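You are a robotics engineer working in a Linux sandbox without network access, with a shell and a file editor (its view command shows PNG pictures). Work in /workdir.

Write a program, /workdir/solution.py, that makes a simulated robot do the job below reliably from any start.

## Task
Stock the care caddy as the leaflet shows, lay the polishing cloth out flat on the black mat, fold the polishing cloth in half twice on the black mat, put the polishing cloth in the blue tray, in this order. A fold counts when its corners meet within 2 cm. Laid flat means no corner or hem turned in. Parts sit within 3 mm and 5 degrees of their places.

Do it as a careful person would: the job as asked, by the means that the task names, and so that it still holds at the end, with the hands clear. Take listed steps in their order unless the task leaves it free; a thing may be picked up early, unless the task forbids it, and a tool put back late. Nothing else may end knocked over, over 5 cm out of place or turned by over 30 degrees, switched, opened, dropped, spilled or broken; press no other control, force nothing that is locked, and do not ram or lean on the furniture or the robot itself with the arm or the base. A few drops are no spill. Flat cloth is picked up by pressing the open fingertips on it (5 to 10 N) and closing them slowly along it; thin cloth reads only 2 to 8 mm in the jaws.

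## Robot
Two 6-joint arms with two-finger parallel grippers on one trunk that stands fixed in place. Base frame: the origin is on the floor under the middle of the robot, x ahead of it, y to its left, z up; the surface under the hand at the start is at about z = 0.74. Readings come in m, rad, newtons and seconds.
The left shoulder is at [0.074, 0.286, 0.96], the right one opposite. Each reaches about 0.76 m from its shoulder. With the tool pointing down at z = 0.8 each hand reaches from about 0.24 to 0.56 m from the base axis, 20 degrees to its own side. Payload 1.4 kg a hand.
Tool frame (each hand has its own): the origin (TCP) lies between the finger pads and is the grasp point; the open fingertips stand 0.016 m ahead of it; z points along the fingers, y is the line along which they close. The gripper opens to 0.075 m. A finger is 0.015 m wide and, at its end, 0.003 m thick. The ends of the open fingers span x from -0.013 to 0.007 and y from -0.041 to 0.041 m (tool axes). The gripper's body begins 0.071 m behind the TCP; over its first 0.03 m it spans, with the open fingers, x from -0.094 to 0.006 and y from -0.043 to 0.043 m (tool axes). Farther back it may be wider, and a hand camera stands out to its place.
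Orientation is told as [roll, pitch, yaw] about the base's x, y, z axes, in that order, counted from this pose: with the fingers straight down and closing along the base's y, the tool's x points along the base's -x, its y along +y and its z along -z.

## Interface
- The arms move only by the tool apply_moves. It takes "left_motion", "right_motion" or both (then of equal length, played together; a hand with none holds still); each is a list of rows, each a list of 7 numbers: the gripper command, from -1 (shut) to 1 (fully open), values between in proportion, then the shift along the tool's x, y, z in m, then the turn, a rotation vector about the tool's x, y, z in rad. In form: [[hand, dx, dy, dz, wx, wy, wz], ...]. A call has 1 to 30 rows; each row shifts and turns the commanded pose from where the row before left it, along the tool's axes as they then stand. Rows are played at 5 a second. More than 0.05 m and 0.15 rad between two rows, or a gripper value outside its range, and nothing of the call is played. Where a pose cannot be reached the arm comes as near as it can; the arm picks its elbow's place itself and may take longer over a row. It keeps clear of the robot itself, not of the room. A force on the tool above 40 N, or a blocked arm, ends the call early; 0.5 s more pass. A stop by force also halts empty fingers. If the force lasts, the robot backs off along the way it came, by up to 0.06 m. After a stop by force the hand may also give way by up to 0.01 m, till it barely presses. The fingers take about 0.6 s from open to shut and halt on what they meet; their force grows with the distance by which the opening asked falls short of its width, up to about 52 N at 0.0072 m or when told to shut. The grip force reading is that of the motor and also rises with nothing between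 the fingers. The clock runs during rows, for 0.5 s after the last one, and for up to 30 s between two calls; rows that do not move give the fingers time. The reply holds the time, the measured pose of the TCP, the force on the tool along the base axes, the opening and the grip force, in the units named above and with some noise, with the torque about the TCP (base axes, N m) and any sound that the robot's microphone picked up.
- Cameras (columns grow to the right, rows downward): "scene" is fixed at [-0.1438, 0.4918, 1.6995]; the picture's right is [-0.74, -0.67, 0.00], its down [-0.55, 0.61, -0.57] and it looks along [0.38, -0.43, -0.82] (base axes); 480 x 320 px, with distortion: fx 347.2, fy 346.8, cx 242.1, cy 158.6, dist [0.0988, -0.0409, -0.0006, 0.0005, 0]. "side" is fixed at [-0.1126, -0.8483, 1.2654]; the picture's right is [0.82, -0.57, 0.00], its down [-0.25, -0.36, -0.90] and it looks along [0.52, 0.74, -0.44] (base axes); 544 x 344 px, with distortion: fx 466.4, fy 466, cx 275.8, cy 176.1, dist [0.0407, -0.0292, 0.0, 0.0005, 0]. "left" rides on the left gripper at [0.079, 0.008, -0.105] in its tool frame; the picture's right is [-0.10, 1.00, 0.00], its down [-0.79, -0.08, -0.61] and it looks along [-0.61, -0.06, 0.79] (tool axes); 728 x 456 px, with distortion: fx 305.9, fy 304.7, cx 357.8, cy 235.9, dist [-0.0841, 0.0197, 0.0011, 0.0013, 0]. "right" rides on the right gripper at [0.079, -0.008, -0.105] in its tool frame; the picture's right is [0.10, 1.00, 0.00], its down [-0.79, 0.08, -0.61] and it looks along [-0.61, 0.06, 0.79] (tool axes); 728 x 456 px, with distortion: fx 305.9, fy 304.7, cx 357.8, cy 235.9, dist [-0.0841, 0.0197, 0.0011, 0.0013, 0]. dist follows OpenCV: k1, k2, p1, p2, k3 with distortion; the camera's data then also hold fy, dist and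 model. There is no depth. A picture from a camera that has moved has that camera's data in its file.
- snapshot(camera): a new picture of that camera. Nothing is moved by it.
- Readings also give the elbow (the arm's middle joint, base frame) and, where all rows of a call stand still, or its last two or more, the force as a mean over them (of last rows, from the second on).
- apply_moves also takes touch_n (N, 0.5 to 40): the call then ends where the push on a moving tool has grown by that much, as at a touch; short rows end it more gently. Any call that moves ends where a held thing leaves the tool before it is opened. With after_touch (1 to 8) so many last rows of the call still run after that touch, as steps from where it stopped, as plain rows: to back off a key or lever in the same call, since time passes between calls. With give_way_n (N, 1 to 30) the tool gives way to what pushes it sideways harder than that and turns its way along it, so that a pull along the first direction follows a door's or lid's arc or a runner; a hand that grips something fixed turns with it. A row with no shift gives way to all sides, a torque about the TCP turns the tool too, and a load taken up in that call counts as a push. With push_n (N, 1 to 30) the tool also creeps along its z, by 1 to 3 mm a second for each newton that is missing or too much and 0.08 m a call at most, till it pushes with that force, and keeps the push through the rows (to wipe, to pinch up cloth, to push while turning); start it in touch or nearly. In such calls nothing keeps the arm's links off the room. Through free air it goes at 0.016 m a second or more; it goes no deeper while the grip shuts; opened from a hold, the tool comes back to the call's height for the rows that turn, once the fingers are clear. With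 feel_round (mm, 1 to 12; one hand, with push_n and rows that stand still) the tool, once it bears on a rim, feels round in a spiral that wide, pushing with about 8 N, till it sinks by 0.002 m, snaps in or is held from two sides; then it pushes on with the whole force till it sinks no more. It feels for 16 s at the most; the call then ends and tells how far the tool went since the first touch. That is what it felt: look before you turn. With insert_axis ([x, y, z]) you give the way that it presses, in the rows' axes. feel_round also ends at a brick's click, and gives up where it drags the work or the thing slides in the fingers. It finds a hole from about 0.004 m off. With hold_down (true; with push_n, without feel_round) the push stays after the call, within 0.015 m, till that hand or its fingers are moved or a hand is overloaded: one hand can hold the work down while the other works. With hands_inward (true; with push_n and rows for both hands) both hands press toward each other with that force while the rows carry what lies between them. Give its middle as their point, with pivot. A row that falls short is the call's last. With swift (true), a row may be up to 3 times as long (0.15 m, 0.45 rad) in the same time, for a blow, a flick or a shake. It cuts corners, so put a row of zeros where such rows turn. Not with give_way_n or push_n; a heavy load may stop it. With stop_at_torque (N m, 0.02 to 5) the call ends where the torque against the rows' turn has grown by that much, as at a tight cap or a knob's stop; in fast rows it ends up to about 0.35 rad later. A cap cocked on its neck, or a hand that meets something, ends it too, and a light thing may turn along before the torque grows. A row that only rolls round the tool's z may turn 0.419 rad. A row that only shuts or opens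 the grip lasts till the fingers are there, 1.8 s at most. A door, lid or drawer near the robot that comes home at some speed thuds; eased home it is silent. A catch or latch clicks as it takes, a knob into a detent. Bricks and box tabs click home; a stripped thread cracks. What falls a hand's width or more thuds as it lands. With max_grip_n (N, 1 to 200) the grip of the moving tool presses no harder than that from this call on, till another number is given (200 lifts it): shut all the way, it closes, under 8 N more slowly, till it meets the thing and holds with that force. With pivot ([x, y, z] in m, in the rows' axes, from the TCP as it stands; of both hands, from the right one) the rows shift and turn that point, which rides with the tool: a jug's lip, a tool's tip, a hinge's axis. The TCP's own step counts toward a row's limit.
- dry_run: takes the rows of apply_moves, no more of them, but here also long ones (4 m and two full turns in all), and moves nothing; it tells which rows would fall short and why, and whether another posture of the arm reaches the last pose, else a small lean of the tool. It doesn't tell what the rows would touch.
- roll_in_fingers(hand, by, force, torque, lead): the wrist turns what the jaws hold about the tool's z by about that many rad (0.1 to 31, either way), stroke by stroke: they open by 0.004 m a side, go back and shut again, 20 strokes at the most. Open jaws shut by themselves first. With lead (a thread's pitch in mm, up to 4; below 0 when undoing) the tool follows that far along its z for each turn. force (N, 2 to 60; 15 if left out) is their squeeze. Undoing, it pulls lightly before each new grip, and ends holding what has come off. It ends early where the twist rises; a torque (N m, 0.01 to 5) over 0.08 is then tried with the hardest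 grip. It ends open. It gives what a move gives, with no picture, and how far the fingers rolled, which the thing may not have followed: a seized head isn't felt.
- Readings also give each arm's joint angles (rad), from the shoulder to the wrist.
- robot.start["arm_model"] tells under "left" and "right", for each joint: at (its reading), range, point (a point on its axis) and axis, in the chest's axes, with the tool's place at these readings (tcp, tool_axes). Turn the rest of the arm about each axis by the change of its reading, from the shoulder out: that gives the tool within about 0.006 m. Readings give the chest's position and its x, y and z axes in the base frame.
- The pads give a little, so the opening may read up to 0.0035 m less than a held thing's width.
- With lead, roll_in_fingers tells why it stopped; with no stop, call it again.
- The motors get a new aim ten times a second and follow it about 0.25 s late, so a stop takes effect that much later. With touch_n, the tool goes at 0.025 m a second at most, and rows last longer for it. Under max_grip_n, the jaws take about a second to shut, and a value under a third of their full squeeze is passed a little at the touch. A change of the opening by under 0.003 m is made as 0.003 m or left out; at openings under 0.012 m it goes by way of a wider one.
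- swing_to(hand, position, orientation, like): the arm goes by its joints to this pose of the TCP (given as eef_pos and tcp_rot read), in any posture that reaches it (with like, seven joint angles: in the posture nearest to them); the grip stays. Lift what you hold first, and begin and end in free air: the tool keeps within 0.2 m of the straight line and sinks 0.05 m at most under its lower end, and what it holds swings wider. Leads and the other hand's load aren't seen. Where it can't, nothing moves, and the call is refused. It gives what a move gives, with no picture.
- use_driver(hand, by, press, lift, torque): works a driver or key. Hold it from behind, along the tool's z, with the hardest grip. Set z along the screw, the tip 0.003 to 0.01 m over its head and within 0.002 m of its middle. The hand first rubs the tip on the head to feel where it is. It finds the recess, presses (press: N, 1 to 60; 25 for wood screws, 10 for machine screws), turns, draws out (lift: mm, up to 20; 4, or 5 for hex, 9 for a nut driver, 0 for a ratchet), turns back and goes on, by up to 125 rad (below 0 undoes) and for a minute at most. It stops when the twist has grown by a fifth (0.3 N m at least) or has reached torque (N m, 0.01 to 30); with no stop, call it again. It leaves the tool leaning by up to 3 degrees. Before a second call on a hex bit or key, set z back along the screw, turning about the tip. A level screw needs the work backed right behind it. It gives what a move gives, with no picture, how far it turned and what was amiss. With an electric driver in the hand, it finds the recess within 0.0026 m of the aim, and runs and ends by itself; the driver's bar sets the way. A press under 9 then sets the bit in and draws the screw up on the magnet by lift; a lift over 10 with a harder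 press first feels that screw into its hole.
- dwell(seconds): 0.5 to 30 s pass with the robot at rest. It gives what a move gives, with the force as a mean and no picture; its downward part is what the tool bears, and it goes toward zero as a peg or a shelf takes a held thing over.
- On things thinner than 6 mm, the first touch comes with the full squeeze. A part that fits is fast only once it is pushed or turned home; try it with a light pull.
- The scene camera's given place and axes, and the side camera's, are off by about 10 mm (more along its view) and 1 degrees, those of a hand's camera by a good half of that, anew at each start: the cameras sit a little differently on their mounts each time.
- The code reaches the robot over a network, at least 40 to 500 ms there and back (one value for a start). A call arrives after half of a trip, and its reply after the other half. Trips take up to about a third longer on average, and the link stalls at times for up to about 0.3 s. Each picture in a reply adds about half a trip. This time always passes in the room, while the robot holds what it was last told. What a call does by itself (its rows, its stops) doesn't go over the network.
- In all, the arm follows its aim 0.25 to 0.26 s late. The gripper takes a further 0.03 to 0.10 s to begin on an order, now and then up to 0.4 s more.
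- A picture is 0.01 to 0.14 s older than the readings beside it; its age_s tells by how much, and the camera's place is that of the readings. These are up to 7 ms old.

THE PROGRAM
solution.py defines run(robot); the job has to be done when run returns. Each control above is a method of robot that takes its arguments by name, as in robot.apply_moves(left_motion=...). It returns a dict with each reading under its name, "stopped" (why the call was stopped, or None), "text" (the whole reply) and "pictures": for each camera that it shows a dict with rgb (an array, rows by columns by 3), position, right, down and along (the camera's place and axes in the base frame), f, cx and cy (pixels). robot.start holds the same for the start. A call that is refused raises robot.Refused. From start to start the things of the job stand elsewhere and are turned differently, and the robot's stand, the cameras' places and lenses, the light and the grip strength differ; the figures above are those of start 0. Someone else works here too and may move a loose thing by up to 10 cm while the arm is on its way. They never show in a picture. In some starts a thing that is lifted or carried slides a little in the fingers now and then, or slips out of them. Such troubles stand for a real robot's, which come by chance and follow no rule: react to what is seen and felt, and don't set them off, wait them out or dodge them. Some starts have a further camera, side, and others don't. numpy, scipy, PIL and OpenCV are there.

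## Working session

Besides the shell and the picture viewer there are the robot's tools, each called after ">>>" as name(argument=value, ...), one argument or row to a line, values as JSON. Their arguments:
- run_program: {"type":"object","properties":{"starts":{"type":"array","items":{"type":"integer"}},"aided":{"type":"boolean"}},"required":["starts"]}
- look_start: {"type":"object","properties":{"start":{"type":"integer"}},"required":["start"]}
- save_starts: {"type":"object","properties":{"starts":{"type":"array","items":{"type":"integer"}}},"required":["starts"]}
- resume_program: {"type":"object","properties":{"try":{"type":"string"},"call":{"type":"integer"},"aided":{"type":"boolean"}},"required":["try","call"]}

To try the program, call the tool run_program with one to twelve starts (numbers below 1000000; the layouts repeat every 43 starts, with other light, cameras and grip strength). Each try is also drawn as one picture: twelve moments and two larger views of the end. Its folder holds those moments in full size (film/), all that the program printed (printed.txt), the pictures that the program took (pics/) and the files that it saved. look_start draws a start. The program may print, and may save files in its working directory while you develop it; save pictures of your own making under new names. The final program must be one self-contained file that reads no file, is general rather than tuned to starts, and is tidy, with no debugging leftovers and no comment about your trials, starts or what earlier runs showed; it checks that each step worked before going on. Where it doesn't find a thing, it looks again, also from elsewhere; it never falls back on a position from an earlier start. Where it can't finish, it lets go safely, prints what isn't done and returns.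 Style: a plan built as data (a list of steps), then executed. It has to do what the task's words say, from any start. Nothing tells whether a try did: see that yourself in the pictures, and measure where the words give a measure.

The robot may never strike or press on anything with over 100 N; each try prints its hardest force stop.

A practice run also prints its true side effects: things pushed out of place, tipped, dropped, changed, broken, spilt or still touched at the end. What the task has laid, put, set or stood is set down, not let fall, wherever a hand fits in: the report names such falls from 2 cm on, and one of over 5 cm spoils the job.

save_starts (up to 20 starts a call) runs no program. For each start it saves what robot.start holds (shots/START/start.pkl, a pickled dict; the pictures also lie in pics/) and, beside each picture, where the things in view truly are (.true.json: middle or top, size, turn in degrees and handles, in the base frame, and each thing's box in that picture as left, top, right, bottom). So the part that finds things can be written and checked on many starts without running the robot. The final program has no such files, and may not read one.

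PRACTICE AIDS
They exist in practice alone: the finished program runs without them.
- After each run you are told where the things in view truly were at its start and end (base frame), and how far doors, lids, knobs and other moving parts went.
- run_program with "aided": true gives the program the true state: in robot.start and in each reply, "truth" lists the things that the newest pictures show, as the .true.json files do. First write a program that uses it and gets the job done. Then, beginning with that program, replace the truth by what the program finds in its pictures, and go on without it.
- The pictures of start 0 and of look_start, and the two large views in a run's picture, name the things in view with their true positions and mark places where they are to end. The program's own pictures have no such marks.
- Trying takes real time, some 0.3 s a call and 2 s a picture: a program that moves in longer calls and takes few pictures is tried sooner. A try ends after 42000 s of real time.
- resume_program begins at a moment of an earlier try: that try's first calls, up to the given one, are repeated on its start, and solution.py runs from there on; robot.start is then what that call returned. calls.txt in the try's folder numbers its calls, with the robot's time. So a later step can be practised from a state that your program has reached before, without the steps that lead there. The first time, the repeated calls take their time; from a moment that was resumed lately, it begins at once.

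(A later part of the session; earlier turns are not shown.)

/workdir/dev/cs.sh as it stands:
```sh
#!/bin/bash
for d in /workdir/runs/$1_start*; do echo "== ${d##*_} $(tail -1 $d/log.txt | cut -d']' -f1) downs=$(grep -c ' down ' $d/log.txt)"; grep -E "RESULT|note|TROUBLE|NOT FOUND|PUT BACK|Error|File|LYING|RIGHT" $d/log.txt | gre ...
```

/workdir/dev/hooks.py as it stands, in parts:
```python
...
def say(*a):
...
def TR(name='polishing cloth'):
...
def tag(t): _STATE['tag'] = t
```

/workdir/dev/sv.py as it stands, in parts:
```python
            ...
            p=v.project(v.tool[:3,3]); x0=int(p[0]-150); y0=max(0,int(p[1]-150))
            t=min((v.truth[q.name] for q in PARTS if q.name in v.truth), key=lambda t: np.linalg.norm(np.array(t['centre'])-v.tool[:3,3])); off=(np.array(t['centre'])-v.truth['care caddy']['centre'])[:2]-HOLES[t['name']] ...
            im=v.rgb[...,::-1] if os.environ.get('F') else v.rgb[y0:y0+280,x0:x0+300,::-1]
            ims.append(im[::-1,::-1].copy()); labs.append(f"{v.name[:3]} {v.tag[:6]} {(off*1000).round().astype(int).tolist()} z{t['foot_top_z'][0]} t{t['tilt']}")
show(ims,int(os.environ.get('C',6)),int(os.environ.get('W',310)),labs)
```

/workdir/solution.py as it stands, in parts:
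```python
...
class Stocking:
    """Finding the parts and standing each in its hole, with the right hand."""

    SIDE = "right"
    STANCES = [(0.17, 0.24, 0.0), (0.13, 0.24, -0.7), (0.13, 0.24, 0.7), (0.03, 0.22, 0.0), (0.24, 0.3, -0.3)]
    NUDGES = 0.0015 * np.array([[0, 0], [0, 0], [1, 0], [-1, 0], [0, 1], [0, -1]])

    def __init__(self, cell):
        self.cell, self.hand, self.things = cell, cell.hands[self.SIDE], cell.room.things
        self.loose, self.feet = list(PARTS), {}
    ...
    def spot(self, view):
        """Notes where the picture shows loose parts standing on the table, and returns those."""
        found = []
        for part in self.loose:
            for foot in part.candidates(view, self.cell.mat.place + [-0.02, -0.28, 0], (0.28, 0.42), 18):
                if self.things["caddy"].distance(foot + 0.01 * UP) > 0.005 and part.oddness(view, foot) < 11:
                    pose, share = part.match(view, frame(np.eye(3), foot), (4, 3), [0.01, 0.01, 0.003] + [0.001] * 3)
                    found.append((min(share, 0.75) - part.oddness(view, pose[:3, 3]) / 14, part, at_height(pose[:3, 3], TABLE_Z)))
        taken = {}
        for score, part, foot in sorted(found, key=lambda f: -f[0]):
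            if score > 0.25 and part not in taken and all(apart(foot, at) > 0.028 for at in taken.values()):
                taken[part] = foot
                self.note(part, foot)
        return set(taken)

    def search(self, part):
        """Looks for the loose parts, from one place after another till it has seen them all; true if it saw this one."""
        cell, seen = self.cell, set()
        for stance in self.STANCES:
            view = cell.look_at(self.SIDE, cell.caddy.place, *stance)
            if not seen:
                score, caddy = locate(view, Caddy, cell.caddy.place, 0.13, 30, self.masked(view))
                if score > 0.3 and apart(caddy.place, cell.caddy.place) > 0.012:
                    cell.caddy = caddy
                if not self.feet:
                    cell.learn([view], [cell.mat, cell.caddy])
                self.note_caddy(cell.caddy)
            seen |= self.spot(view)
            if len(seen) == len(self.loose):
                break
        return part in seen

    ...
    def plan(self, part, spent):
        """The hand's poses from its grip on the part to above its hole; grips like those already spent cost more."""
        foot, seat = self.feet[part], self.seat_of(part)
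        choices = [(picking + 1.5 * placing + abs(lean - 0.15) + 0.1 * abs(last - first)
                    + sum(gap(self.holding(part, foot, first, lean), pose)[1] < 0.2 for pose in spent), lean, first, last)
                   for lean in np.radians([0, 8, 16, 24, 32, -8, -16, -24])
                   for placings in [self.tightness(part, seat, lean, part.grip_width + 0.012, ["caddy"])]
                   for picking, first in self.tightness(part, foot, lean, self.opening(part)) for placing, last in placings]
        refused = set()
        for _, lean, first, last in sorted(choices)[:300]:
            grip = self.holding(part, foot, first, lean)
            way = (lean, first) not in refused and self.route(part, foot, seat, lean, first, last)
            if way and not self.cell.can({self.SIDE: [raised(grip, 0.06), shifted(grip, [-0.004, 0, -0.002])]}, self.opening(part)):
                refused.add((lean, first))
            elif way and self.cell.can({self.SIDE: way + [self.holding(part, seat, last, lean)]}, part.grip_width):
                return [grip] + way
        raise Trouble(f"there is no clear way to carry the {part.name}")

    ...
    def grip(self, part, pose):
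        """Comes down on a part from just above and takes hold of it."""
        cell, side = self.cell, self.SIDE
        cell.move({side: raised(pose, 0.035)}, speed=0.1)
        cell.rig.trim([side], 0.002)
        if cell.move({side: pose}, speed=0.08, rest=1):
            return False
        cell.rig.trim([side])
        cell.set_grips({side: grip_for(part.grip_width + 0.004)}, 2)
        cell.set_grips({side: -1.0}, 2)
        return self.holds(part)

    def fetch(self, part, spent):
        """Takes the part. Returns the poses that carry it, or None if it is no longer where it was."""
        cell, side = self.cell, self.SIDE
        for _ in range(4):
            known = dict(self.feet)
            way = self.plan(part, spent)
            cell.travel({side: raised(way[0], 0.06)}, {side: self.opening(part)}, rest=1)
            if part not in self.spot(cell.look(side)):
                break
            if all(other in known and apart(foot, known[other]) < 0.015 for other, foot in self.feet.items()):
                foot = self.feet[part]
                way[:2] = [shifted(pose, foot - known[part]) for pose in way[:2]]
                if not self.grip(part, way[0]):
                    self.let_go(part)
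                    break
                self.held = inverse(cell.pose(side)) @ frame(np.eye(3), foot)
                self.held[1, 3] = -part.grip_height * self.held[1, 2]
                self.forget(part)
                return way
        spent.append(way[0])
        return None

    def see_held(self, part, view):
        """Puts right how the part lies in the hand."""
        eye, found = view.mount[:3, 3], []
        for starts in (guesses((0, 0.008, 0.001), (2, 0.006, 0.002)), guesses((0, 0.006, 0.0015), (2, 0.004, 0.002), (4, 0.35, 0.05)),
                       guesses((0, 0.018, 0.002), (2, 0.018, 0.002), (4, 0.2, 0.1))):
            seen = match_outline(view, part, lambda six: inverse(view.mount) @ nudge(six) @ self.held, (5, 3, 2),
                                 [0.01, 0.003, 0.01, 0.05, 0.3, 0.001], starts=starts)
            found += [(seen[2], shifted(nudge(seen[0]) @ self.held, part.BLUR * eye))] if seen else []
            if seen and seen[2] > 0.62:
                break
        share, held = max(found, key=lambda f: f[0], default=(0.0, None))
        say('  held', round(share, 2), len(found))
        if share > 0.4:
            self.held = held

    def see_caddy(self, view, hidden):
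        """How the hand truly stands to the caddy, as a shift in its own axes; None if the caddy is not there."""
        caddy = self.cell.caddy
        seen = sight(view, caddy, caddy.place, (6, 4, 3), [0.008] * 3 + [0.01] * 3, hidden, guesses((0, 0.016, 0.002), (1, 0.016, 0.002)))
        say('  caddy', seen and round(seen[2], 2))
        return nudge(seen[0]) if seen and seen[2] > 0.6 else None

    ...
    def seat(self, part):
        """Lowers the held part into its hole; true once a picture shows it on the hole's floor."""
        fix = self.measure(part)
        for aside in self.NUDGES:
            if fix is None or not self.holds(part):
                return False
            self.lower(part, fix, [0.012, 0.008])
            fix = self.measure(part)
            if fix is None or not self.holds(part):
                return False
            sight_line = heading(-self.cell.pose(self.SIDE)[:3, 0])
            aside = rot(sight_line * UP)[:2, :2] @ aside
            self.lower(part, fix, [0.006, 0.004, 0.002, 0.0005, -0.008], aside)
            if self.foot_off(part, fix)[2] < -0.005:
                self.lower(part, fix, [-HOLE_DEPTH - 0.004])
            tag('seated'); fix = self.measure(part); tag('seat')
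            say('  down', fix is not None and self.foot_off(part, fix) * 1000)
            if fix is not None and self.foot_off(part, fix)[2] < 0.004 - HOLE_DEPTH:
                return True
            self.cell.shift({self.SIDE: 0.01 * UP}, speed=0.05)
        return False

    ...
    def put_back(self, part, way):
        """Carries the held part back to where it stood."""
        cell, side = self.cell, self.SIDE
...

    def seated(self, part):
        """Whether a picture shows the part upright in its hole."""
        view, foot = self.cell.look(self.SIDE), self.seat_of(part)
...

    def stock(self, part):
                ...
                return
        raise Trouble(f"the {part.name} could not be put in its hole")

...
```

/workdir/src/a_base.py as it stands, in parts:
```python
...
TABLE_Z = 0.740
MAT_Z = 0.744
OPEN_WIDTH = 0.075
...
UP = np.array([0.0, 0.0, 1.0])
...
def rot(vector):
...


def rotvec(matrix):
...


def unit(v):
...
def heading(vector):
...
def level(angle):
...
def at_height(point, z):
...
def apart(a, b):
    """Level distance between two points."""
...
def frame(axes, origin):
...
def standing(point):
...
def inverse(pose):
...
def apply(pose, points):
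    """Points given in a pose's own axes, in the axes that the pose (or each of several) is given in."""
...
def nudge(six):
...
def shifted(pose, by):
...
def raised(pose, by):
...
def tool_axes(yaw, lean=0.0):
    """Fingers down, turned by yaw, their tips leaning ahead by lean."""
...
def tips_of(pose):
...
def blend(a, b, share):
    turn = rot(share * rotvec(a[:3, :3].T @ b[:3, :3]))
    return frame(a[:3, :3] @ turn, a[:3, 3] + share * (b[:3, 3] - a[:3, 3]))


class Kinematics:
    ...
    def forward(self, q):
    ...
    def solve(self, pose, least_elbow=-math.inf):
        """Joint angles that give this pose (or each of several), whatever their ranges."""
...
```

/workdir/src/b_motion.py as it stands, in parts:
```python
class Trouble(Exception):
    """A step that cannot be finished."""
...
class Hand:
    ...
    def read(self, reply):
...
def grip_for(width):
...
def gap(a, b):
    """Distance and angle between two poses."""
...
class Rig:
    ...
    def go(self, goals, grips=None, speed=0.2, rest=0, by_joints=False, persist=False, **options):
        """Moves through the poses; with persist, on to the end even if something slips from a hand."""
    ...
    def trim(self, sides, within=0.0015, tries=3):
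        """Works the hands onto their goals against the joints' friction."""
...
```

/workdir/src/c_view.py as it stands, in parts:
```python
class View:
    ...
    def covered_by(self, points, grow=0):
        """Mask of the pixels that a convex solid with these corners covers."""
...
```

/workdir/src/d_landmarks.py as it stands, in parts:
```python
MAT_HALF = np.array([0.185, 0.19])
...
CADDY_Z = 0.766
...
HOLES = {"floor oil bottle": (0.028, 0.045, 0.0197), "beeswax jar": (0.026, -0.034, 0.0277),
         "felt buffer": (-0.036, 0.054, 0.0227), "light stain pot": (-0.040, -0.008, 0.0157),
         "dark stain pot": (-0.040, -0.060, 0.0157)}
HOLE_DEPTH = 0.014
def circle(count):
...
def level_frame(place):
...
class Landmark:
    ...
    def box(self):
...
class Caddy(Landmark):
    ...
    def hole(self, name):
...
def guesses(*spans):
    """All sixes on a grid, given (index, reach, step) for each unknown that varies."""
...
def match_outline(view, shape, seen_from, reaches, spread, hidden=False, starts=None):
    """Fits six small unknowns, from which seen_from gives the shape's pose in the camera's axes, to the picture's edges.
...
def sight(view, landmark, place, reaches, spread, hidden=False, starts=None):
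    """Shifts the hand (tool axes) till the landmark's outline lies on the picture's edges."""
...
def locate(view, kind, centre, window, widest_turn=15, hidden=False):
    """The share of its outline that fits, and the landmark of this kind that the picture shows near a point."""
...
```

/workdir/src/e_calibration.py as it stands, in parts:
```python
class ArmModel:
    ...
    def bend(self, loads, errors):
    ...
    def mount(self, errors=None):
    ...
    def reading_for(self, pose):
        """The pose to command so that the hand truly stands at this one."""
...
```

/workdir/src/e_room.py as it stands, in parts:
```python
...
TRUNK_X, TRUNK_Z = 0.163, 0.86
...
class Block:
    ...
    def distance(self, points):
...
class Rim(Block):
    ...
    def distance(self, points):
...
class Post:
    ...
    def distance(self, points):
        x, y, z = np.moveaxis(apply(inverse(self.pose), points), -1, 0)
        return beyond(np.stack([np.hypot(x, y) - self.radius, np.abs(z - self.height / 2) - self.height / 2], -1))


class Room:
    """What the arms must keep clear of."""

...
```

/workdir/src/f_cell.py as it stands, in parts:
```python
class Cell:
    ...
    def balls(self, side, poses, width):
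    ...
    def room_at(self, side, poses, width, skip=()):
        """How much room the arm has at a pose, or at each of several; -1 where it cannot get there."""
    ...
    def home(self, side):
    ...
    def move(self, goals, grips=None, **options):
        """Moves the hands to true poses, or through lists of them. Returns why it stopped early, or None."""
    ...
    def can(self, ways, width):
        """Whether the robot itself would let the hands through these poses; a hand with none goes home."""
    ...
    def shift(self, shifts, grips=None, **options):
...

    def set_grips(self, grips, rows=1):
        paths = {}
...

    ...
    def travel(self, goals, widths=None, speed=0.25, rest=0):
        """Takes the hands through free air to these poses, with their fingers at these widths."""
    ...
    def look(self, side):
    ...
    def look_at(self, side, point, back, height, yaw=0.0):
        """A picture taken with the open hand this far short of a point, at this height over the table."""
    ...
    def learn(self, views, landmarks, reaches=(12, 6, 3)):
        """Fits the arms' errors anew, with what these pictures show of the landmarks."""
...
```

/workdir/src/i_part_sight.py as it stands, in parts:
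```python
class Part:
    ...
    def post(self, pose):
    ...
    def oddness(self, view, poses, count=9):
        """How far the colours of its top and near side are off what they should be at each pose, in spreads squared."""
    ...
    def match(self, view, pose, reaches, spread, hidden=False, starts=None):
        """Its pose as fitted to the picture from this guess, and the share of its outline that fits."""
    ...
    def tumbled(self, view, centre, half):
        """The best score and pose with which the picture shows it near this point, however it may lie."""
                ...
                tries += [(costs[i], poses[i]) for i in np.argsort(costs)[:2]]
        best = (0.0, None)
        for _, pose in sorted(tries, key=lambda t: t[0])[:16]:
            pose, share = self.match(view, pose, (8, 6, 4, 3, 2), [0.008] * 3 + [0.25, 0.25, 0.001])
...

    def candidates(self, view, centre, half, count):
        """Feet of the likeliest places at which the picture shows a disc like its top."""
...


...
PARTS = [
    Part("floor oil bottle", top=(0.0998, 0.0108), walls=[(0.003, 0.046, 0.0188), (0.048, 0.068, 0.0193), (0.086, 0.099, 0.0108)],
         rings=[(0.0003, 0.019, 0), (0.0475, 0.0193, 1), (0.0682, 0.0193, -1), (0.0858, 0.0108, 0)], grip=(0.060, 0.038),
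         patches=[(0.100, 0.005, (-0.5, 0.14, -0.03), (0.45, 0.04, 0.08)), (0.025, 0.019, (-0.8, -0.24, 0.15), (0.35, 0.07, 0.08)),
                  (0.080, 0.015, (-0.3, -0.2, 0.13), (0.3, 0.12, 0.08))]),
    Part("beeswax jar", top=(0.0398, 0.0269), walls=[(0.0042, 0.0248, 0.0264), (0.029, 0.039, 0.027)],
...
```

View /workdir/view/a.png

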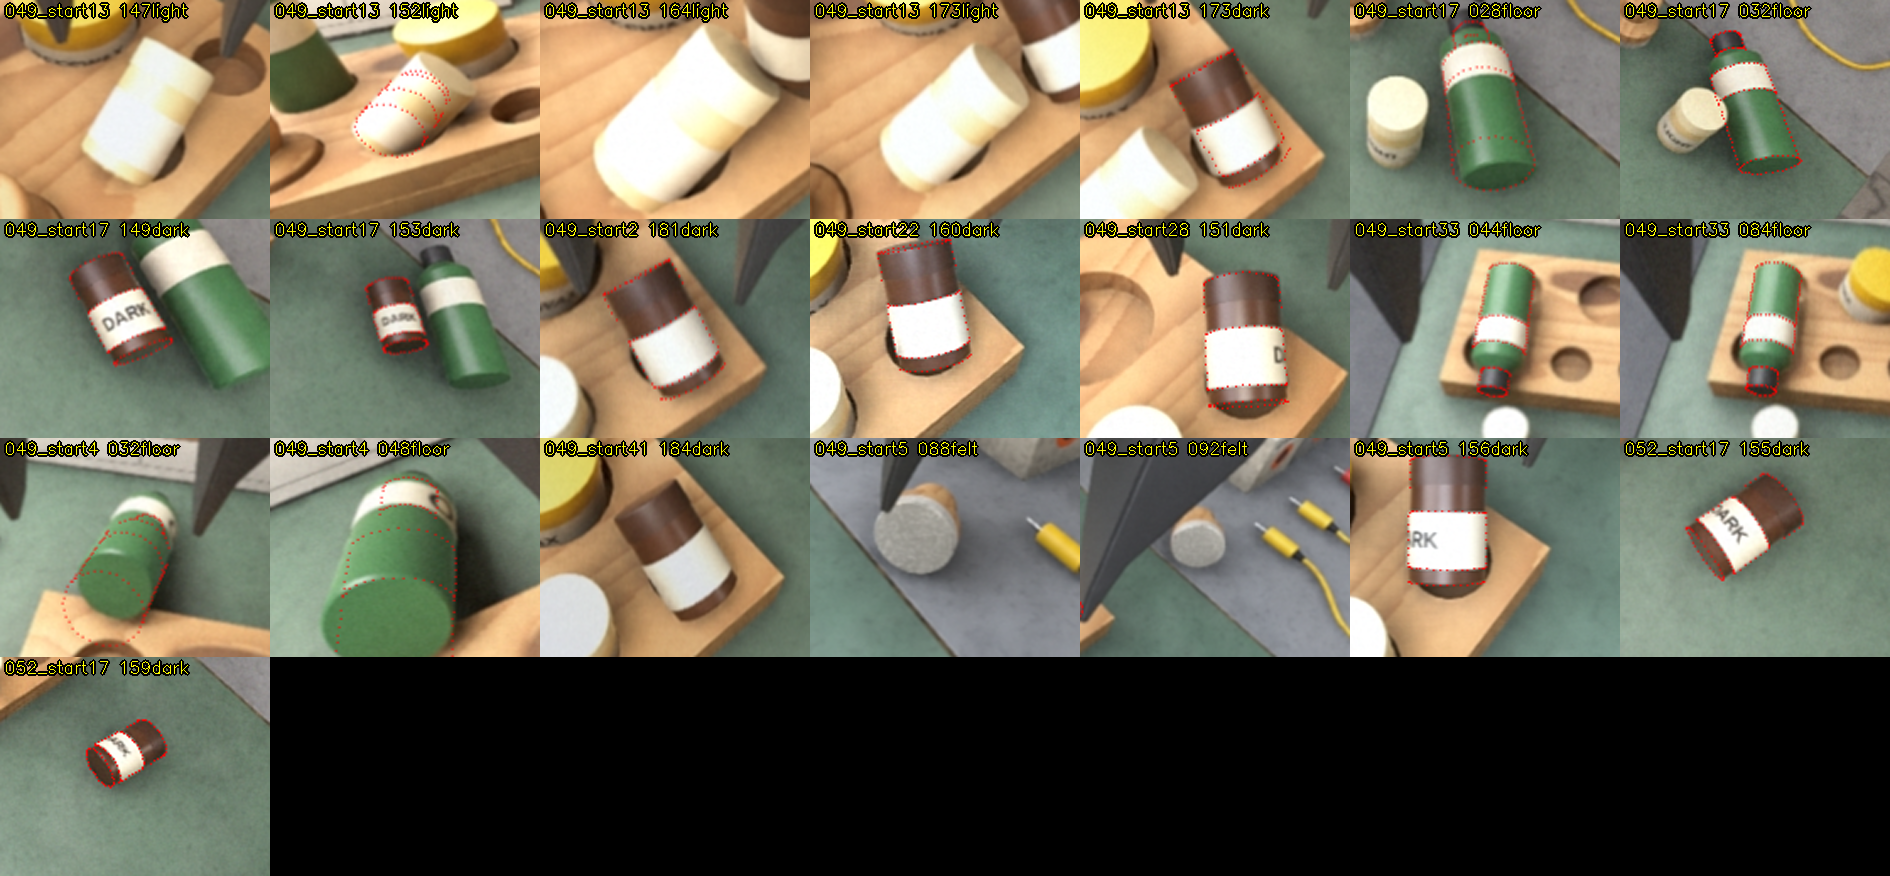

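```bash
cd /workdir; python3 - <<'E'
p='src/i_part_sight.py'; s=open(p).read()
a=s.index('        best = (0.0, None)\n        for _, pose in sorted(tries'); b=s.index('    def candidates(')
s=s[:a]+'''        found = sorted((self.settle(view, pose) for _, pose in sorted(tries, key=lambda t: t[0])[:60]), key=lambda f: -f[0])
        return max(found + [self.settle(view, pose) for _, pose in found[:8]], key=lambda f: f[0], default=(0.0, None))

    def settle(self, view, pose):
        """The score and pose that a rough guess at how it lies comes to."""
        pose, share = self.match(view, pose, (9, 6, 4, 3, 2), [0.008] * 3 + [0.25, 0.25, 0.001])
        resting = abs(apply(pose, self.corners())[:, 2].min() - TABLE_Z - 0.012) < 0.025
        return resting * (share - self.oddness(view, pose[None])[0] / 25), pose

'''+s[b:]
open(p,'w').write(s)
p='src/a_base.py'; s=open(p).read()
s=s.replace('''    turn = rot(share * rotvec(a[:3, :3].T @ b[:3, :3]))
    return frame(a[:3, :3] @ turn, a[:3, 3] + share * (b[:3, 3] - a[:3, 3]))''','''    turn = rot(np.multiply.outer(share, rotvec(a[:3, :3].T @ b[:3, :3])))
    return frame(a[:3, :3] @ turn, a[:3, 3] + np.multiply.outer(share, b[:3, 3] - a[:3, 3]))''')
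open(p,'w').write(s)
p='src/f_cell.py'; s=open(p).read()
s=s.replace('''    def set_grips(self''','''    def bend(self, side, changes, **options):
        """Turns joints by each of these changes in turn, leaving the others where friction holds them."""
        hand = self.hands[side]
        return self.rig.go({side: list(hand.arm.forward(hand.arm.solve(hand.goal) + np.array(changes)))}, **options)

    def ground(self, point):
        return MAT_Z if np.all(np.abs(apply(inverse(level_frame(self.mat.place)), point)[:2]) < MAT_HALF) else TABLE_Z

    def set_grips(self''')
open(p,'w').write(s)
p='src/e_room.py'; s=open(p).read()
s=s.replace('''np.abs(z - self.height / 2) - self.height / 2], -1))
''','''np.abs(z - self.height / 2) - self.height / 2], -1))

    def corners(self):
        return apply(self.pose, np.vstack([z * UP + self.radius * circle(10) for z in (0.0, self.height)]))
''')
open(p,'w').write(s)
E
cat > src/j_stocking.py <<'E'


class Stocking:
    """Finding the parts and standing each in its hole, with the right hand."""

    SIDE = "right"
    STANCES = [(0.17, 0.24, 0.0), (0.13, 0.24, -0.7), (0.13, 0.24, 0.7), (0.03, 0.22, 0.0), (0.24, 0.3, -0.3)]
    DIP = 0.003  # how far a slanted part's near edge lies below the middle of its foot
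    # The way of a part's foot into its hole, as (outward, upward, slant) from the middle of the rim.
    ENTRY = (0.005, 0.009, 1)
    DIVES = [[(0.004, 0.004, 1), (-0.004, -0.005, 1)], [(-0.001, -0.009, 0)], [(0.0, -HOLE_DEPTH - 0.003, 0)]]

    def __init__(self, cell):
        self.cell, self.hand, self.things = cell, cell.hands[self.SIDE], cell.room.things
        self.loose, self.poses = list(PARTS), {}
        self.held = None

    def note(self, part, pose):
        self.poses[part] = pose
        self.things[part.name] = part.post(pose)

    def forget(self, part):
        self.poses.pop(part, None)
        self.things.pop(part.name, None)

    def note_caddy(self, caddy):
        self.cell.caddy = caddy
        self.things["caddy"] = Block(*caddy.box())
        for part in set(PARTS) - set(self.loose):
            self.note(part, self.seat_of(part))

    def seat_of(self, part):
        return standing(self.cell.caddy.hole(part.name) - HOLE_DEPTH * UP)

    def stands(self, part):
        pose = self.poses[part]
        return pose[2, 2] > 0.99 and pose[2, 3] < MAT_Z + 0.003 and self.things["caddy"].distance(pose[:3, 3]) > 0.005

    def masked(self, view):
        """Pixels that the parts cover."""
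        return np.any([view.hidden] + [view.covered_by(part.post(pose).corners(), 3) for part, pose in self.poses.items()], axis=0)

    def spot(self, view):
        """Notes where the picture shows loose parts standing on the table, and returns those."""
        found = []
        for part in self.loose:
            for foot in part.candidates(view, self.cell.mat.place + [-0.02, -0.28, 0], (0.28, 0.42), 18):
                pose = standing(at_height(foot, self.cell.ground(foot)))
                if self.things["caddy"].distance(foot + 0.01 * UP) > 0.005 and part.oddness(view, pose[None])[0] < 11:
                    seen, share = part.match(view, pose, (4, 3), [0.01, 0.01, 0.003] + [0.001] * 3)
                    found.append((min(share, 0.75) - part.oddness(view, seen[None])[0] / 14, part, at_height(seen[:3, 3], pose[2, 3])))
        taken = {}
        for score, part, foot in sorted(found, key=lambda f: -f[0]):
            if score > 0.25 and part not in taken and all(apart(foot, at) > 0.028 for at in taken.values()):
                taken[part] = foot
                self.note(part, standing(foot))
        return set(taken)

    def spot_tumbled(self, part, views, centre, half, least):
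        """Notes how the pictures show a part lying; true if they do."""
        found = []
        for view in views:
            own = view.hidden
            view.hidden = np.any([own] + [view.covered_by(thing.corners()) for name, thing in self.things.items()
                                          if name == "leaflet" or name in HOLES and name != part.name], axis=0)
            found.append(part.tumbled(view, centre, half))
            view.hidden = own
        score, pose = max(found, key=lambda f: f[0])
        say('  tumbled', part.name, [round(f[0], 2) for f in found], pose is not None and (apply(pose, part.height / 2 * UP), pose[:3, 2]), TR(part.name))
        if score > least:
            self.note(part, frame(rot(math.acos(pose[2, 2]) * unit(np.cross(UP, pose[:3, 2]))) @ rot(heading(pose[:3, 2]) * UP), pose[:3, 3]))
        return score > least

    def search(self, part):
        """Looks for the loose parts, from one place after another till it has seen them all; true if it saw this one."""
        cell, seen, views = self.cell, set(), []
        for stance in self.STANCES:
            view = cell.look_at(self.SIDE, cell.caddy.place, *stance)
            if not seen:
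                score, caddy = locate(view, Caddy, cell.caddy.place, 0.13, 30, self.masked(view))
                if score > 0.3 and apart(caddy.place, cell.caddy.place) > 0.012:
                    cell.caddy = caddy
                if not self.poses:
                    cell.learn([view], [cell.mat, cell.caddy])
                self.note_caddy(cell.caddy)
            seen |= self.spot(view)
            views.append(view)
            if len(seen) == len(self.loose):
                return True
        for beside in (0.2, -0.2, None):
            seen |= {other for other in self.loose
                     if other not in seen and self.spot_tumbled(other, views, cell.caddy.place - [0.06, 0, 0], 0.36, 0.52)}
            if part in seen or beside is None:
                return part in seen
            views = [cell.look_at(self.SIDE, cell.caddy.place + [0, beside, 0], back, 0.22, 3 * beside) for back in (0.15, 0.0)]
            seen |= self.spot(views[0]) | self.spot(views[1])

    @staticmethod
    def holding(part, pose, yaw, lean):
        """The hand's pose when it holds the part at this pose."""
        return pose @ frame(tool_axes(yaw, lean), part.grip_height * UP)

    @staticmethod
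    def opening(part):
        return min(OPEN_WIDTH, part.grip_width + 0.024)

    def slant(self, part, outward):
        """The turn that leans a part's top toward the robot."""
        return math.asin(self.DIP / part.radius) * np.cross(outward, UP)

    def tightness(self, part, poses, lean, width, skip=()):
        """Yaws at which the hand can come down on a part that stands at these poses, with a cost for each."""
        foot = poses[0][:3, 3]
        radial = self.cell.radial(self.SIDE, foot)
        yaws = radial + np.radians(np.arange(-105, 106, 15))
        grips = np.array([raised(self.holding(part, pose, yaws, lean), rise) for pose in poses for rise in (0.0, 0.025, 0.06)])
        room = self.cell.room_at(self.SIDE, grips, width, (part.name, *skip)).min(axis=0)
        eyes = (grips[2] @ self.cell.arms[self.SIDE].mount())[:, :3, 3]
        blind = eyes[:, 0] + (foot[0] - part.radius - eyes[:, 0]) * (eyes[:, 2] - TRUNK_Z) / (eyes[:, 2] - foot[2]) < TRUNK_X + 0.008
        return [(120 * max(0.016 - r, 0) + 0.15 * abs(yaw - radial) + 2 * b, yaw) for r, yaw, b in zip(room, yaws, blind) if r > 0.001]

    def ways_to_hole(self, part):
        """(cost, the hand's pose on the standing part, its pose with the part in its hole), for all ways to hold it."""
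        pose, seat = self.poses[part], self.seat_of(part)
        entry = seat @ frame(rot(self.slant(part, level(self.cell.radial(self.SIDE, seat[:3, 3])))), HOLE_DEPTH * UP)
        ways = []
        for lean in np.radians([0, 8, 16, 24, 32, -8, -16, -24]):
            placings = [(cost, yaw, self.holding(part, seat, yaw, lean))
                        for cost, yaw in self.tightness(part, [seat, entry], lean, part.grip_width + 0.012, ["caddy"])]
            for picking, first in self.tightness(part, [pose], lean, self.opening(part)):
                grip = self.holding(part, pose, first, lean)
                ways += [(picking + 1.5 * placing + abs(lean - 0.15) + 0.1 * abs(last - first), grip, end) for placing, last, end in placings]
        return ways

    def ways_to_mat(self, part):
        """Likewise for a tumbled part, to stand it on the mat, or else to lay it there the way it is best taken."""
        cell, side, pose, width = self.cell, self.SIDE, self.poses[part], self.opening(part)
        yaws, leans, backs = [grid.ravel() for grid in np.meshgrid(np.radians(np.arange(0, 360, 30)), np.radians(np.arange(-120, 121, 6)), (0.002, 0.008))]
        grips = raised(self.holding(part, np.eye(4), yaws, leans), -0.004) @ standing(-np.outer(backs, UP))
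        hands = pose @ grips
        middles, radii = cell.balls(side, hands, width)
        room = np.min([cell.room_at(side, raised(hands, rise), width, (part.name,)) for rise in (0.0, 0.025, 0.06)], axis=0)
        usable = (room > 0.002) & (np.min(middles[..., 2] - radii, axis=1) > cell.ground(pose[:3, 3]) + 0.001) & (hands[:, 2, 2] < -0.6)
        costs = 60 * np.maximum(0.014 - room, 0) + 20 * backs + 0.5 * np.abs(leans) + 2 * np.abs(hands[:, 2, 1])
        ways = []
        for index in sorted(np.flatnonzero(usable), key=lambda i: costs[i])[:40]:
            closing = grips[index][:3, 1]
            for spot in cell.mat.place + [[-0.04, -0.11, 0], [-0.11, -0.11, 0]]:
                radial = cell.radial(side, spot)
                turns = [(4 * abs(tilt), rot(yaw * UP) @ rot(tilt * closing))
                         for yaw in np.radians(np.arange(0, 360, 15)) for tilt in (0.0, 0.1, -0.1, 0.2, -0.2)]
                turns += [(4 + abs(aside), rot((radial + aside + math.pi) * UP) @ rot(-heading(pose[:3, 2]) * UP) @ pose[:3, :3])
                          for aside in (0.0, 0.5, -0.5)]
                axes = np.array([turn for _, turn in turns])
                lowest = (part.corners() @ axes[:, 2].T).min(axis=0)
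                ends = frame(axes, at_height(spot, MAT_Z - 0.002) - np.outer(lowest, UP)) @ grips[index]
                room = np.min([cell.room_at(side, raised(ends, rise), width, (part.name,)) for rise in (0.0, 0.06)], axis=0)
                ways += [(costs[index] + cost + 60 * max(0.014 - r, 0) + 0.2 * gap(hands[index], end)[1] + 5 * max(0.3 - spot[0], 0),
                          hands[index], end) for (cost, _), r, end in zip(turns, room, ends) if r > 0.003]
        return ways

    def route(self, part, first, last):
        """Poses that carry the part from the hand's first pose to above its last, as low as the way is clear; or None."""
        points = apply(inverse(first) @ self.poses[part], part.corners())
        aside = np.cross(UP, unit((last - first)[:3, 3] * [1, 1, 0]))
        for height, detour in sorted(((h, d) for h in (0.782, 0.812, 0.835, 0.865) for d in (0, 0.05, -0.05, 0.1, -0.1)),
                                     key=lambda way: way[0] + 0.2 * abs(way[1])):
            stations = [raised(pose, max(0.0, height - apply(pose, points)[:, 2].min()))
                        for pose in (first, shifted(blend(first, last, 0.5), detour * aside), last)]
            fine = np.vstack([blend(a, b, np.linspace(0, 1, 10)) for a, b in zip(stations, stations[1:])])
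            room = self.cell.room_at(self.SIDE, fine, part.grip_width, (part.name,))
            clear = np.min([thing.distance(apply(fine, points)).min(axis=1) for name, thing in self.things.items() if name != part.name], axis=0)
            if all(space.min() > max(0.0, min(0.012, space[0] - 0.001, space[-1] - 0.001)) for space in (room, clear)):
                return stations
        return None

    def plan(self, part, spent):
        """The hand's poses from its grip on the part to where that is to go; grips like those already spent cost more."""
        ways = self.ways_to_hole(part) if self.stands(part) else self.ways_to_mat(part)
        refused = []
        for _, grip, end in sorted(ways, key=lambda way: way[0] + sum(gap(way[1], pose)[1] < 0.2 for pose in spent))[:300]:
            way = not any(np.array_equal(grip, pose) for pose in refused) and self.route(part, grip, end)
            if way and not self.cell.can({self.SIDE: [raised(grip, 0.06), shifted(grip, [-0.004, 0, -0.002])]}, self.opening(part)):
                refused.append(grip)
            elif way and self.cell.can({self.SIDE: way + [end]}, part.grip_width):
                return [grip] + way + [end]
        raise Trouble(f"there is no clear way to carry the {part.name}")

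    def holds(self, part):
        return abs(self.hand.width - part.grip_width + 0.001) < 0.007 and self.hand.grip < -0.9

    def grip(self, part, pose):
        """Comes down on a part from just above and takes hold of it."""
        cell, side = self.cell, self.SIDE
        cell.move({side: raised(pose, 0.035)}, speed=0.1)
        cell.rig.trim([side], 0.002)
        if cell.move({side: pose}, speed=0.08, rest=1):
            return False
        cell.rig.trim([side])
        cell.set_grips({side: grip_for(part.grip_width + 0.004)}, 2)
        cell.set_grips({side: -1.0}, 2)
        return self.holds(part)

    def fetch(self, part, spent):
        """Takes the part. Returns the poses that carry it, or None if it is no longer where it was."""
        cell, side = self.cell, self.SIDE
        for _ in range(4):
            known, stood = dict(self.poses), self.stands(part)
            way = self.plan(part, spent)
            cell.travel({side: raised(way[0], 0.06)}, {side: self.opening(part)}, rest=1)
            view = cell.look(side)
            if part not in self.spot(view) and (stood or not self.spot_tumbled(part, [view], way[0][:3, 3], 0.05, 0.35)):
                break
            moves = {other: apply(pose, other.grip_height * UP) - apply(known[other], other.grip_height * UP)
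                     for other, pose in self.poses.items() if other in known}
            if len(moves) == len(self.poses) and np.linalg.norm(list(moves.values()), axis=1).max() < 0.015 \
                    and known[part][:3, 2] @ self.poses[part][:3, 2] > 0.97:
                way[:2] = [shifted(pose, moves[part]) for pose in way[:2]]
                if not self.grip(part, way[0]):
                    self.let_go(self.opening(part))
                    break
                self.held = inverse(cell.pose(side)) @ self.poses[part]
                self.held[1, 3] = -part.grip_height * self.held[1, 2]
                self.forget(part)
                return way
        spent.append(way[0])
        return None

    def see_held(self, part, view):
        """Puts right how the part lies in the hand."""
        eye, found = view.mount[:3, 3], []
        for starts in (guesses((0, 0.008, 0.001), (2, 0.006, 0.002)), guesses((0, 0.006, 0.0015), (2, 0.004, 0.002), (4, 0.35, 0.05)),
                       guesses((0, 0.018, 0.002), (2, 0.018, 0.002), (4, 0.2, 0.1))):
            seen = match_outline(view, part, lambda six: inverse(view.mount) @ nudge(six) @ self.held, (5, 3, 2),
                                 [0.01, 0.003, 0.01, 0.05, 0.3, 0.001], starts=starts)
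            found += [(seen[2], shifted(nudge(seen[0]) @ self.held, part.BLUR * eye))] if seen else []
            if seen and seen[2] > 0.62:
                break
        share, held = max(found, key=lambda f: f[0], default=(0.0, None))
        say('  held', round(share, 2), len(found), held is not None and np.degrees(held[:2, 2]))
        if share > 0.4:
            self.held = held

    def see_caddy(self, view, hidden):
        """How the hand truly stands to the caddy, as a shift in its own axes; None if the caddy is not there."""
        caddy = self.cell.caddy
        seen = sight(view, caddy, caddy.place, (6, 4, 3), [0.008] * 3 + [0.01] * 3, hidden, guesses((0, 0.016, 0.002), (1, 0.016, 0.002)))
        return nudge(seen[0]) if seen and seen[2] > 0.6 else None

    def measure(self, part):
        """That shift, from a new picture of the held part over the caddy; None if either is gone."""
        view = self.cell.look(self.SIDE)
        self.see_held(part, view)
        fix = self.see_caddy(view, self.masked(view) | view.covered_by(apply(view.tool @ self.held, part.corners()), 4))
        return fix if self.holds(part) else None

    def outward(self):
        """The level direction in which the arm's three pitch joints move the hand."""
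        return level(self.hand.arm.solve(self.cell.pose(self.SIDE))[0] * self.hand.arm.axes[0, 2])

    def foot_off(self, part, fix):
        """How far the held part's foot is outward of, beside and above the middle of its hole's rim."""
        off, outward = (self.cell.pose(self.SIDE) @ fix @ self.held)[:3, 3] - self.cell.caddy.hole(part.name), self.outward()
        return np.array([off @ outward, off @ np.cross(UP, outward), off[2]])

    def setting(self, foot, turn=(0, 0, 0), fix=np.eye(4)):
        """The hand's pose in which the held part has its foot at this point, and stands upright but for that turn."""
        axes = (self.cell.pose(self.SIDE) @ fix @ self.held)[:3, :3]
        upright = rot(math.acos(min(axes[2, 2], 1)) * unit(np.cross(axes[:, 2], UP))) @ axes
        return frame(rot(turn) @ upright, foot) @ inverse(self.held) @ inverse(fix)

    def entering(self, part, fix, out, up, slant):
        foot = self.cell.caddy.hole(part.name) + out * self.outward() + up * UP
        return self.setting(foot, slant * self.slant(part, self.outward()), fix)

    def line_up(self, part, fix):
        """Swings the arm about its first joint till the part is neither left nor right of its hole."""
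        lever = apart(self.cell.caddy.hole(part.name), self.hand.arm.base) * self.hand.arm.axes[0, 2]
        for _ in range(5):
            aside = self.foot_off(part, fix)[1]
            say('    aside', self.foot_off(part, fix) * 1000)
            if abs(aside) < 0.0006:
                return
            self.cell.bend(self.SIDE, [[-0.8 * aside / lever, 0, 0, 0, 0, 0]])

    def dive(self, part, fix):
        """Slides the part in aslant, near edge first, and stands it up on its way down; false if the rim stops it."""
        arm = self.hand.arm
        for stations in self.DIVES:
            readings = np.array([self.cell.arms[self.SIDE].reading_for(self.entering(part, fix, *station)) for station in stations])
            self.cell.bend(self.SIDE, (arm.solve(readings) - arm.solve(self.hand.pose)) * [0, 1, 1, 1, 0, 0], speed=0.03)
            say('    at', stations[-1], self.foot_off(part, fix) * 1000, self.hand.force)
            if self.foot_off(part, fix)[2] > max(stations[-1][1], -HOLE_DEPTH) + 0.0045 or not self.holds(part):
                return False
        return True

    def seat(self, part):
        """Lowers the held part into its hole; true once a picture shows it on the hole's floor."""
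        cell, side, first = self.cell, self.SIDE, self.held
        fix = self.measure(part)
        for _ in range(7):
            if fix is None or first[:3, 2] @ self.held[:3, 2] < math.cos(0.3):
                return False
            cell.move({side: self.entering(part, fix, *self.ENTRY)}, speed=0.05, rest=1)
            fix = self.measure(part)
            if fix is None:
                return False
            self.line_up(part, fix)
            self.dive(part, fix)
            tag('seated'); fix = self.measure(part); tag('seat')
            say('  down', fix is not None and self.foot_off(part, fix) * 1000)
            if fix is not None and self.foot_off(part, fix)[2] < 0.005 - HOLE_DEPTH:
                cell.move({side: self.entering(part, fix, *self.DIVES[-1][-1])}, speed=0.03) if self.foot_off(part, fix)[2] > 0.002 - HOLE_DEPTH else None
                return True
            cell.shift({side: 0.015 * UP}, speed=0.05)
        return False

    def let_go(self, width):
        cell, side = self.cell, self.SIDE
        cell.set_grips({side: max(self.hand.grip, grip_for(width))}, 3)
        pose = cell.pose(side)
        cell.move({side: shifted(pose, -0.06 * unit(pose[:3, 2] - UP))}, speed=0.1, persist=True)

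    def put_back(self, part, way):
        """Carries the held part back to where it stood."""
        cell, side = self.cell, self.SIDE
        cell.move({side: [raised(cell.pose(side), 0.02)] + way[-2:0:-1]}, speed=0.1, persist=True)
        if self.holds(part):
            cell.move({side: self.setting(at_height(way[0][:3, 3], cell.ground(way[0][:3, 3]) - 0.003))}, speed=0.06, rest=1)

    def set_down(self, part, end):
        """Lowers the held part on to the mat, as it was to lie with the hand at that pose."""
        cell, side = self.cell, self.SIDE
        self.see_held(part, cell.look(side))
        lowest = apply(end @ self.held, part.corners())[:, 2].min()
        cell.move({side: raised(end, MAT_Z - 0.003 - lowest)}, speed=0.05, rest=1)

    def seated(self, part):
        """Whether a picture shows the part upright in its hole."""
        view, seat = self.cell.look(self.SIDE), self.seat_of(part)
        fix = self.see_caddy(view, self.masked(view) | view.covered_by(part.post(seat).corners(), 3))
        if fix is not None:
            view.pose = view.tool @ fix @ view.mount
        pose, share = part.match(view, seat, (4, 3), [0.003, 0.003, 0.004, 0.03, 0.03, 0.001],
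                                 starts=guesses((0, 0.003, 0.0015), (1, 0.003, 0.0015)))
        off, odd = apply(pose, part.height * UP) - apply(seat, part.height * UP), part.oddness(view, pose[None])[0]
        say('  seated?', off * 1000, np.degrees(pose[:2, 2]), round(share, 2), 'odd', round(odd, 1))
        return share - odd / 25 > 0.25 and np.linalg.norm(off) < 0.006 and pose[2, 2] > math.cos(0.09)

    def stock(self, part):
        cell, side, spent = self.cell, self.SIDE, []
        cell.travel({"left": cell.home("left")})
        for _ in range(10):
            tag('search')
            if not self.search(part):
                say('NOT FOUND', TR(part.name)); break
            tag('fetch'); way = self.fetch(part, spent)
            say('  fetch', part.name, way and [np.round([*tips_of(p), math.degrees(heading(-p[:3, 0])), -math.degrees(math.asin(p[2, 0]))], 3) for p in (way[0], way[-1])], self.hand.width, self.hand.force)
            if not way:
                continue
            tag('seat')
            carried = not cell.move({side: way[1:-1]}, speed=0.1) and self.holds(part)
            if self.things["caddy"].distance(at_height(way[-1][:3, 3], CADDY_Z)) > 0.01:
                if carried:
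                    self.set_down(part, way[-1])
                self.let_go(self.opening(part)); say('RIGHTED', carried)
                continue
            done = carried and self.seat(part)
            if not done and self.holds(part):
                spent.append(way[0]); say('PUT BACK')
                self.put_back(part, way)
            self.let_go(part.grip_width + 0.012 if done else self.opening(part))
            tag('check' if done else 'lost')
            ok = self.seated(part); t = TR(part.name); say('  RESULT', part.name, done, ok, ((np.array(t['centre']) - TR('care caddy')['centre'])[:2] - HOLES[part.name][:2]) * 1000, t['foot_top_z'], t['tilt'])
            if ok:
                self.loose.remove(part)
                self.note(part, self.seat_of(part))
                return
        raise Trouble(f"the {part.name} could not be put in its hole")
E
cat dev/t_plan.py; cat dev/fake.py; ./py dev/t_tumble.py '049_start13' '049_start4' '049_start41' '049_start5' 049_start17
```

```text
from lib import *
import time
Cell.can=lambda *a:True
for n in range(43):
    c=cell_at(n); t=truth(n); m=c.mat.place; c.caddy=Caddy([m[0]+.07,m[1]-.325,0]); c.room.things['leaflet']=Block(frame(rot([0,0.32,0]),[m[0]+0.29,m[1]-0.24,0.855]),(0.05,0.23,0.16))
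    for s,h in c.hands.items(): c.room.things[s+' bench']=Block(frame(np.eye(3),[.5,m[1]+h.sign*.79,.72]),(.4,.2,.1))
    k=Stocking(c); k.note_caddy(c.caddy); out=[]
    if not all(p.name in t for p in PARTS): print(n,'missing'); continue
    for p in PARTS: k.note(p,at_height(t[p.name]['centre'],TABLE_Z))
    t0=time.time()
    for p in PARTS:
        try:
            w=k.plan(p,[]); out.append((round(math.degrees(math.asin(w[0][2,0]))),round((w[1][2,3]-w[0][2,3])*1000),round(1000*float(c.room_at('right',w[0],k.opening(p),(p.name,))))))
        except Trouble as e: out.append(('FAIL',k.feet[p][:2]))
        k.loose.remove(p); k.note(p,k.seat_of(p))
    print(n,out,round(time.time()-t0,1))
"""kinematic stand-in for the robot, to catch slips in the code before a real run"""
import sys,pickle,json,glob,os,numpy as np,importlib.util
s=int(sys.argv[1]); os.makedirs(f'/tmp/fake/start{s}',exist_ok=True); os.chdir(f'/tmp/fake/start{s}')
sp=importlib.util.spec_from_file_location('solution','/workdir/solution.py'); S=importlib.util.module_from_spec(sp); sys.modules['solution']=S; sp.loader.exec_module(S)
st=pickle.load(open(f'/workdir/shots/{s}/start.pkl','rb')); th={}
for f in glob.glob(f'/workdir/shots/{s}/pics/*.true.json'):
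    for t in json.load(open(f))['things']: th[t['name']]=t
st['truth']=list(th.values())
class R:
    Refused=RuntimeError; start=st
    def __init__(s):
        s.K={k:S.Kinematics(st,k) for k in S.SIDES}; s.p={k:s.K[k].first for k in S.SIDES}; s.q={k:s.K[k].solve(s.p[k]) for k in S.SIDES}; s.r=dict(st); s.t=0
        for k in S.SIDES: s.K[k].range[2,0]=0.38
    def apply_moves(s,**kw):
        for k in S.SIDES:
            for row in kw.get(k+'_motion',[]):
                assert np.linalg.norm(row[1:4])<=0.05 and np.linalg.norm(row[4:])<=0.15 and abs(row[0])<=1,row
                s.p[k]=s.p[k]@S.nudge(np.array(row[1:])); q=s.K[k].solve(s.p[k])
                if not s.K[k].allows(q): print('unreachable row',k,s.p[k][:3,3].round(3),q.round(2),S._STATE['calls'])
                else: s.q[k]=q
                s.r[k+'_gripper_width']=max(0.003,(row[0]+1)/2*0.075)
            s.r[k+'_eef_pos']=s.p[k][:3,3]; s.r[k+'_tcp_rot']=S.Rotation.from_matrix(s.p[k][:3,:3]@S.FINGERS_DOWN).as_euler('xyz'); s.r[k+'_joint angles']=np.insert(s.q[k],2,0)
        s.t+=0.6+0.2*max(len(v) for k,v in kw.items() if 'motion' in k); s.r['t']=round(s.t,1); s.r.pop('arm_model',None)
        return dict(s.r)
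    def snapshot(s,camera):
        pic=dict(st['pictures'].get(camera,st['pictures']['scene']))
        if camera in S.SIDES:
            v=S.View(pic); v.pose=s.p[camera]@S.inverse(s.K[camera].first)@v.told
            pic.update(position=v.pose[:3,3],right=v.pose[:3,0],down=v.pose[:3,1],along=v.pose[:3,2])
            if not hasattr(s,'rays'): s.rays=v.local_rays(np.stack(np.meshgrid(np.arange(v.width),np.arange(v.height)),-1))
            r=s.rays@v.pose[:3,:3].T; P=v.pose[:3,3]+r*((0.744-v.pose[2,3])/np.minimum(r[...,2:],-1e-6))
            im=np.zeros((v.height,v.width,3),np.uint8); im[:]=(110,150,120); m=np.array(th['black mat']['top'])
            im[(abs(P-m)[...,:2]<S.MAT_HALF).all(-1)]=(110,110,115)
            if S._STATE.get('tag')!='survey':
                im[(abs(P-m)[...,:2]<[0.11,0.14]).all(-1)]=(240,200,90); im[(abs(P-th['polishing cloth']['centre'])[...,:2]<0.06).all(-1)]=(240,200,90)
            pic['rgb']=im
            if S._STATE.get('tag')=='over': S._STATE['truth']['polishing cloth']['own_corners']=(m+np.array([[1,1,0],[1,-1,0],[-1,-1,0],[-1,1,0]])*[0.11,0.14,0]).round(3).tolist()
        return dict(pictures={camera:pic},stopped=None)
    def dry_run(s,**kw): return dict(text='all rows can be reached')
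S.run(R()); print(open('log.txt').read()[-int(sys.argv[2]) if len(sys.argv)>2 else -1200:])
049_start13 147 light 0.52 [197.   6. -25.] 58 59 odd [1.7] 2.0
049_start13 152 light 0.54 [-4. -6.  1.] 58 59 odd [1.9] 1.8
049_start13 164 light 0.36 [ 26.  84. -13.] 52 58 odd [1.8] 1.7
049_start13 173 light 0.32 [195. -12. -24.] 106 63 odd [2.9] 1.9
049_start13 173 dark  0.58 [-5. -2. -1.] 57 56 odd [4.4] 1.9
049_start17 028 floor 0.71 [10. -6.  2.] 90 90 odd [1.9] 2.0
049_start17 032 floor 0.74 [10. -3.  1.] 90 90 odd [2.] 2.1
049_start17 149 dark  0.73 [11. -5.  0.] 89 89 odd [2.2] 1.8
049_start17 153 dark  0.84 [10. -5. -3.] 89 89 odd [2.2] 2.1
049_start4 032 floor 0.35 [-9.  1. -1.] 119 113 odd [2.] 2.0
049_start4 048 floor 0.23 [-15.   8.  -9.] 88 113 odd [2.1] 2.0
049_start41 184 dark  0.66 [ 0. -1. -2.] 57 58 odd [4.2] 2.8
049_start5 088 felt  0.36 [  0. 154.  21.] 80 105 odd [2.6] 1.9
049_start5 092 felt  0.42 [ 16. 218.  48.] 58 105 odd [1.7] 1.8
049_start5 156 dark  0.72 [19. -1. -1.] 61 61 odd [3.9] 2.2
```

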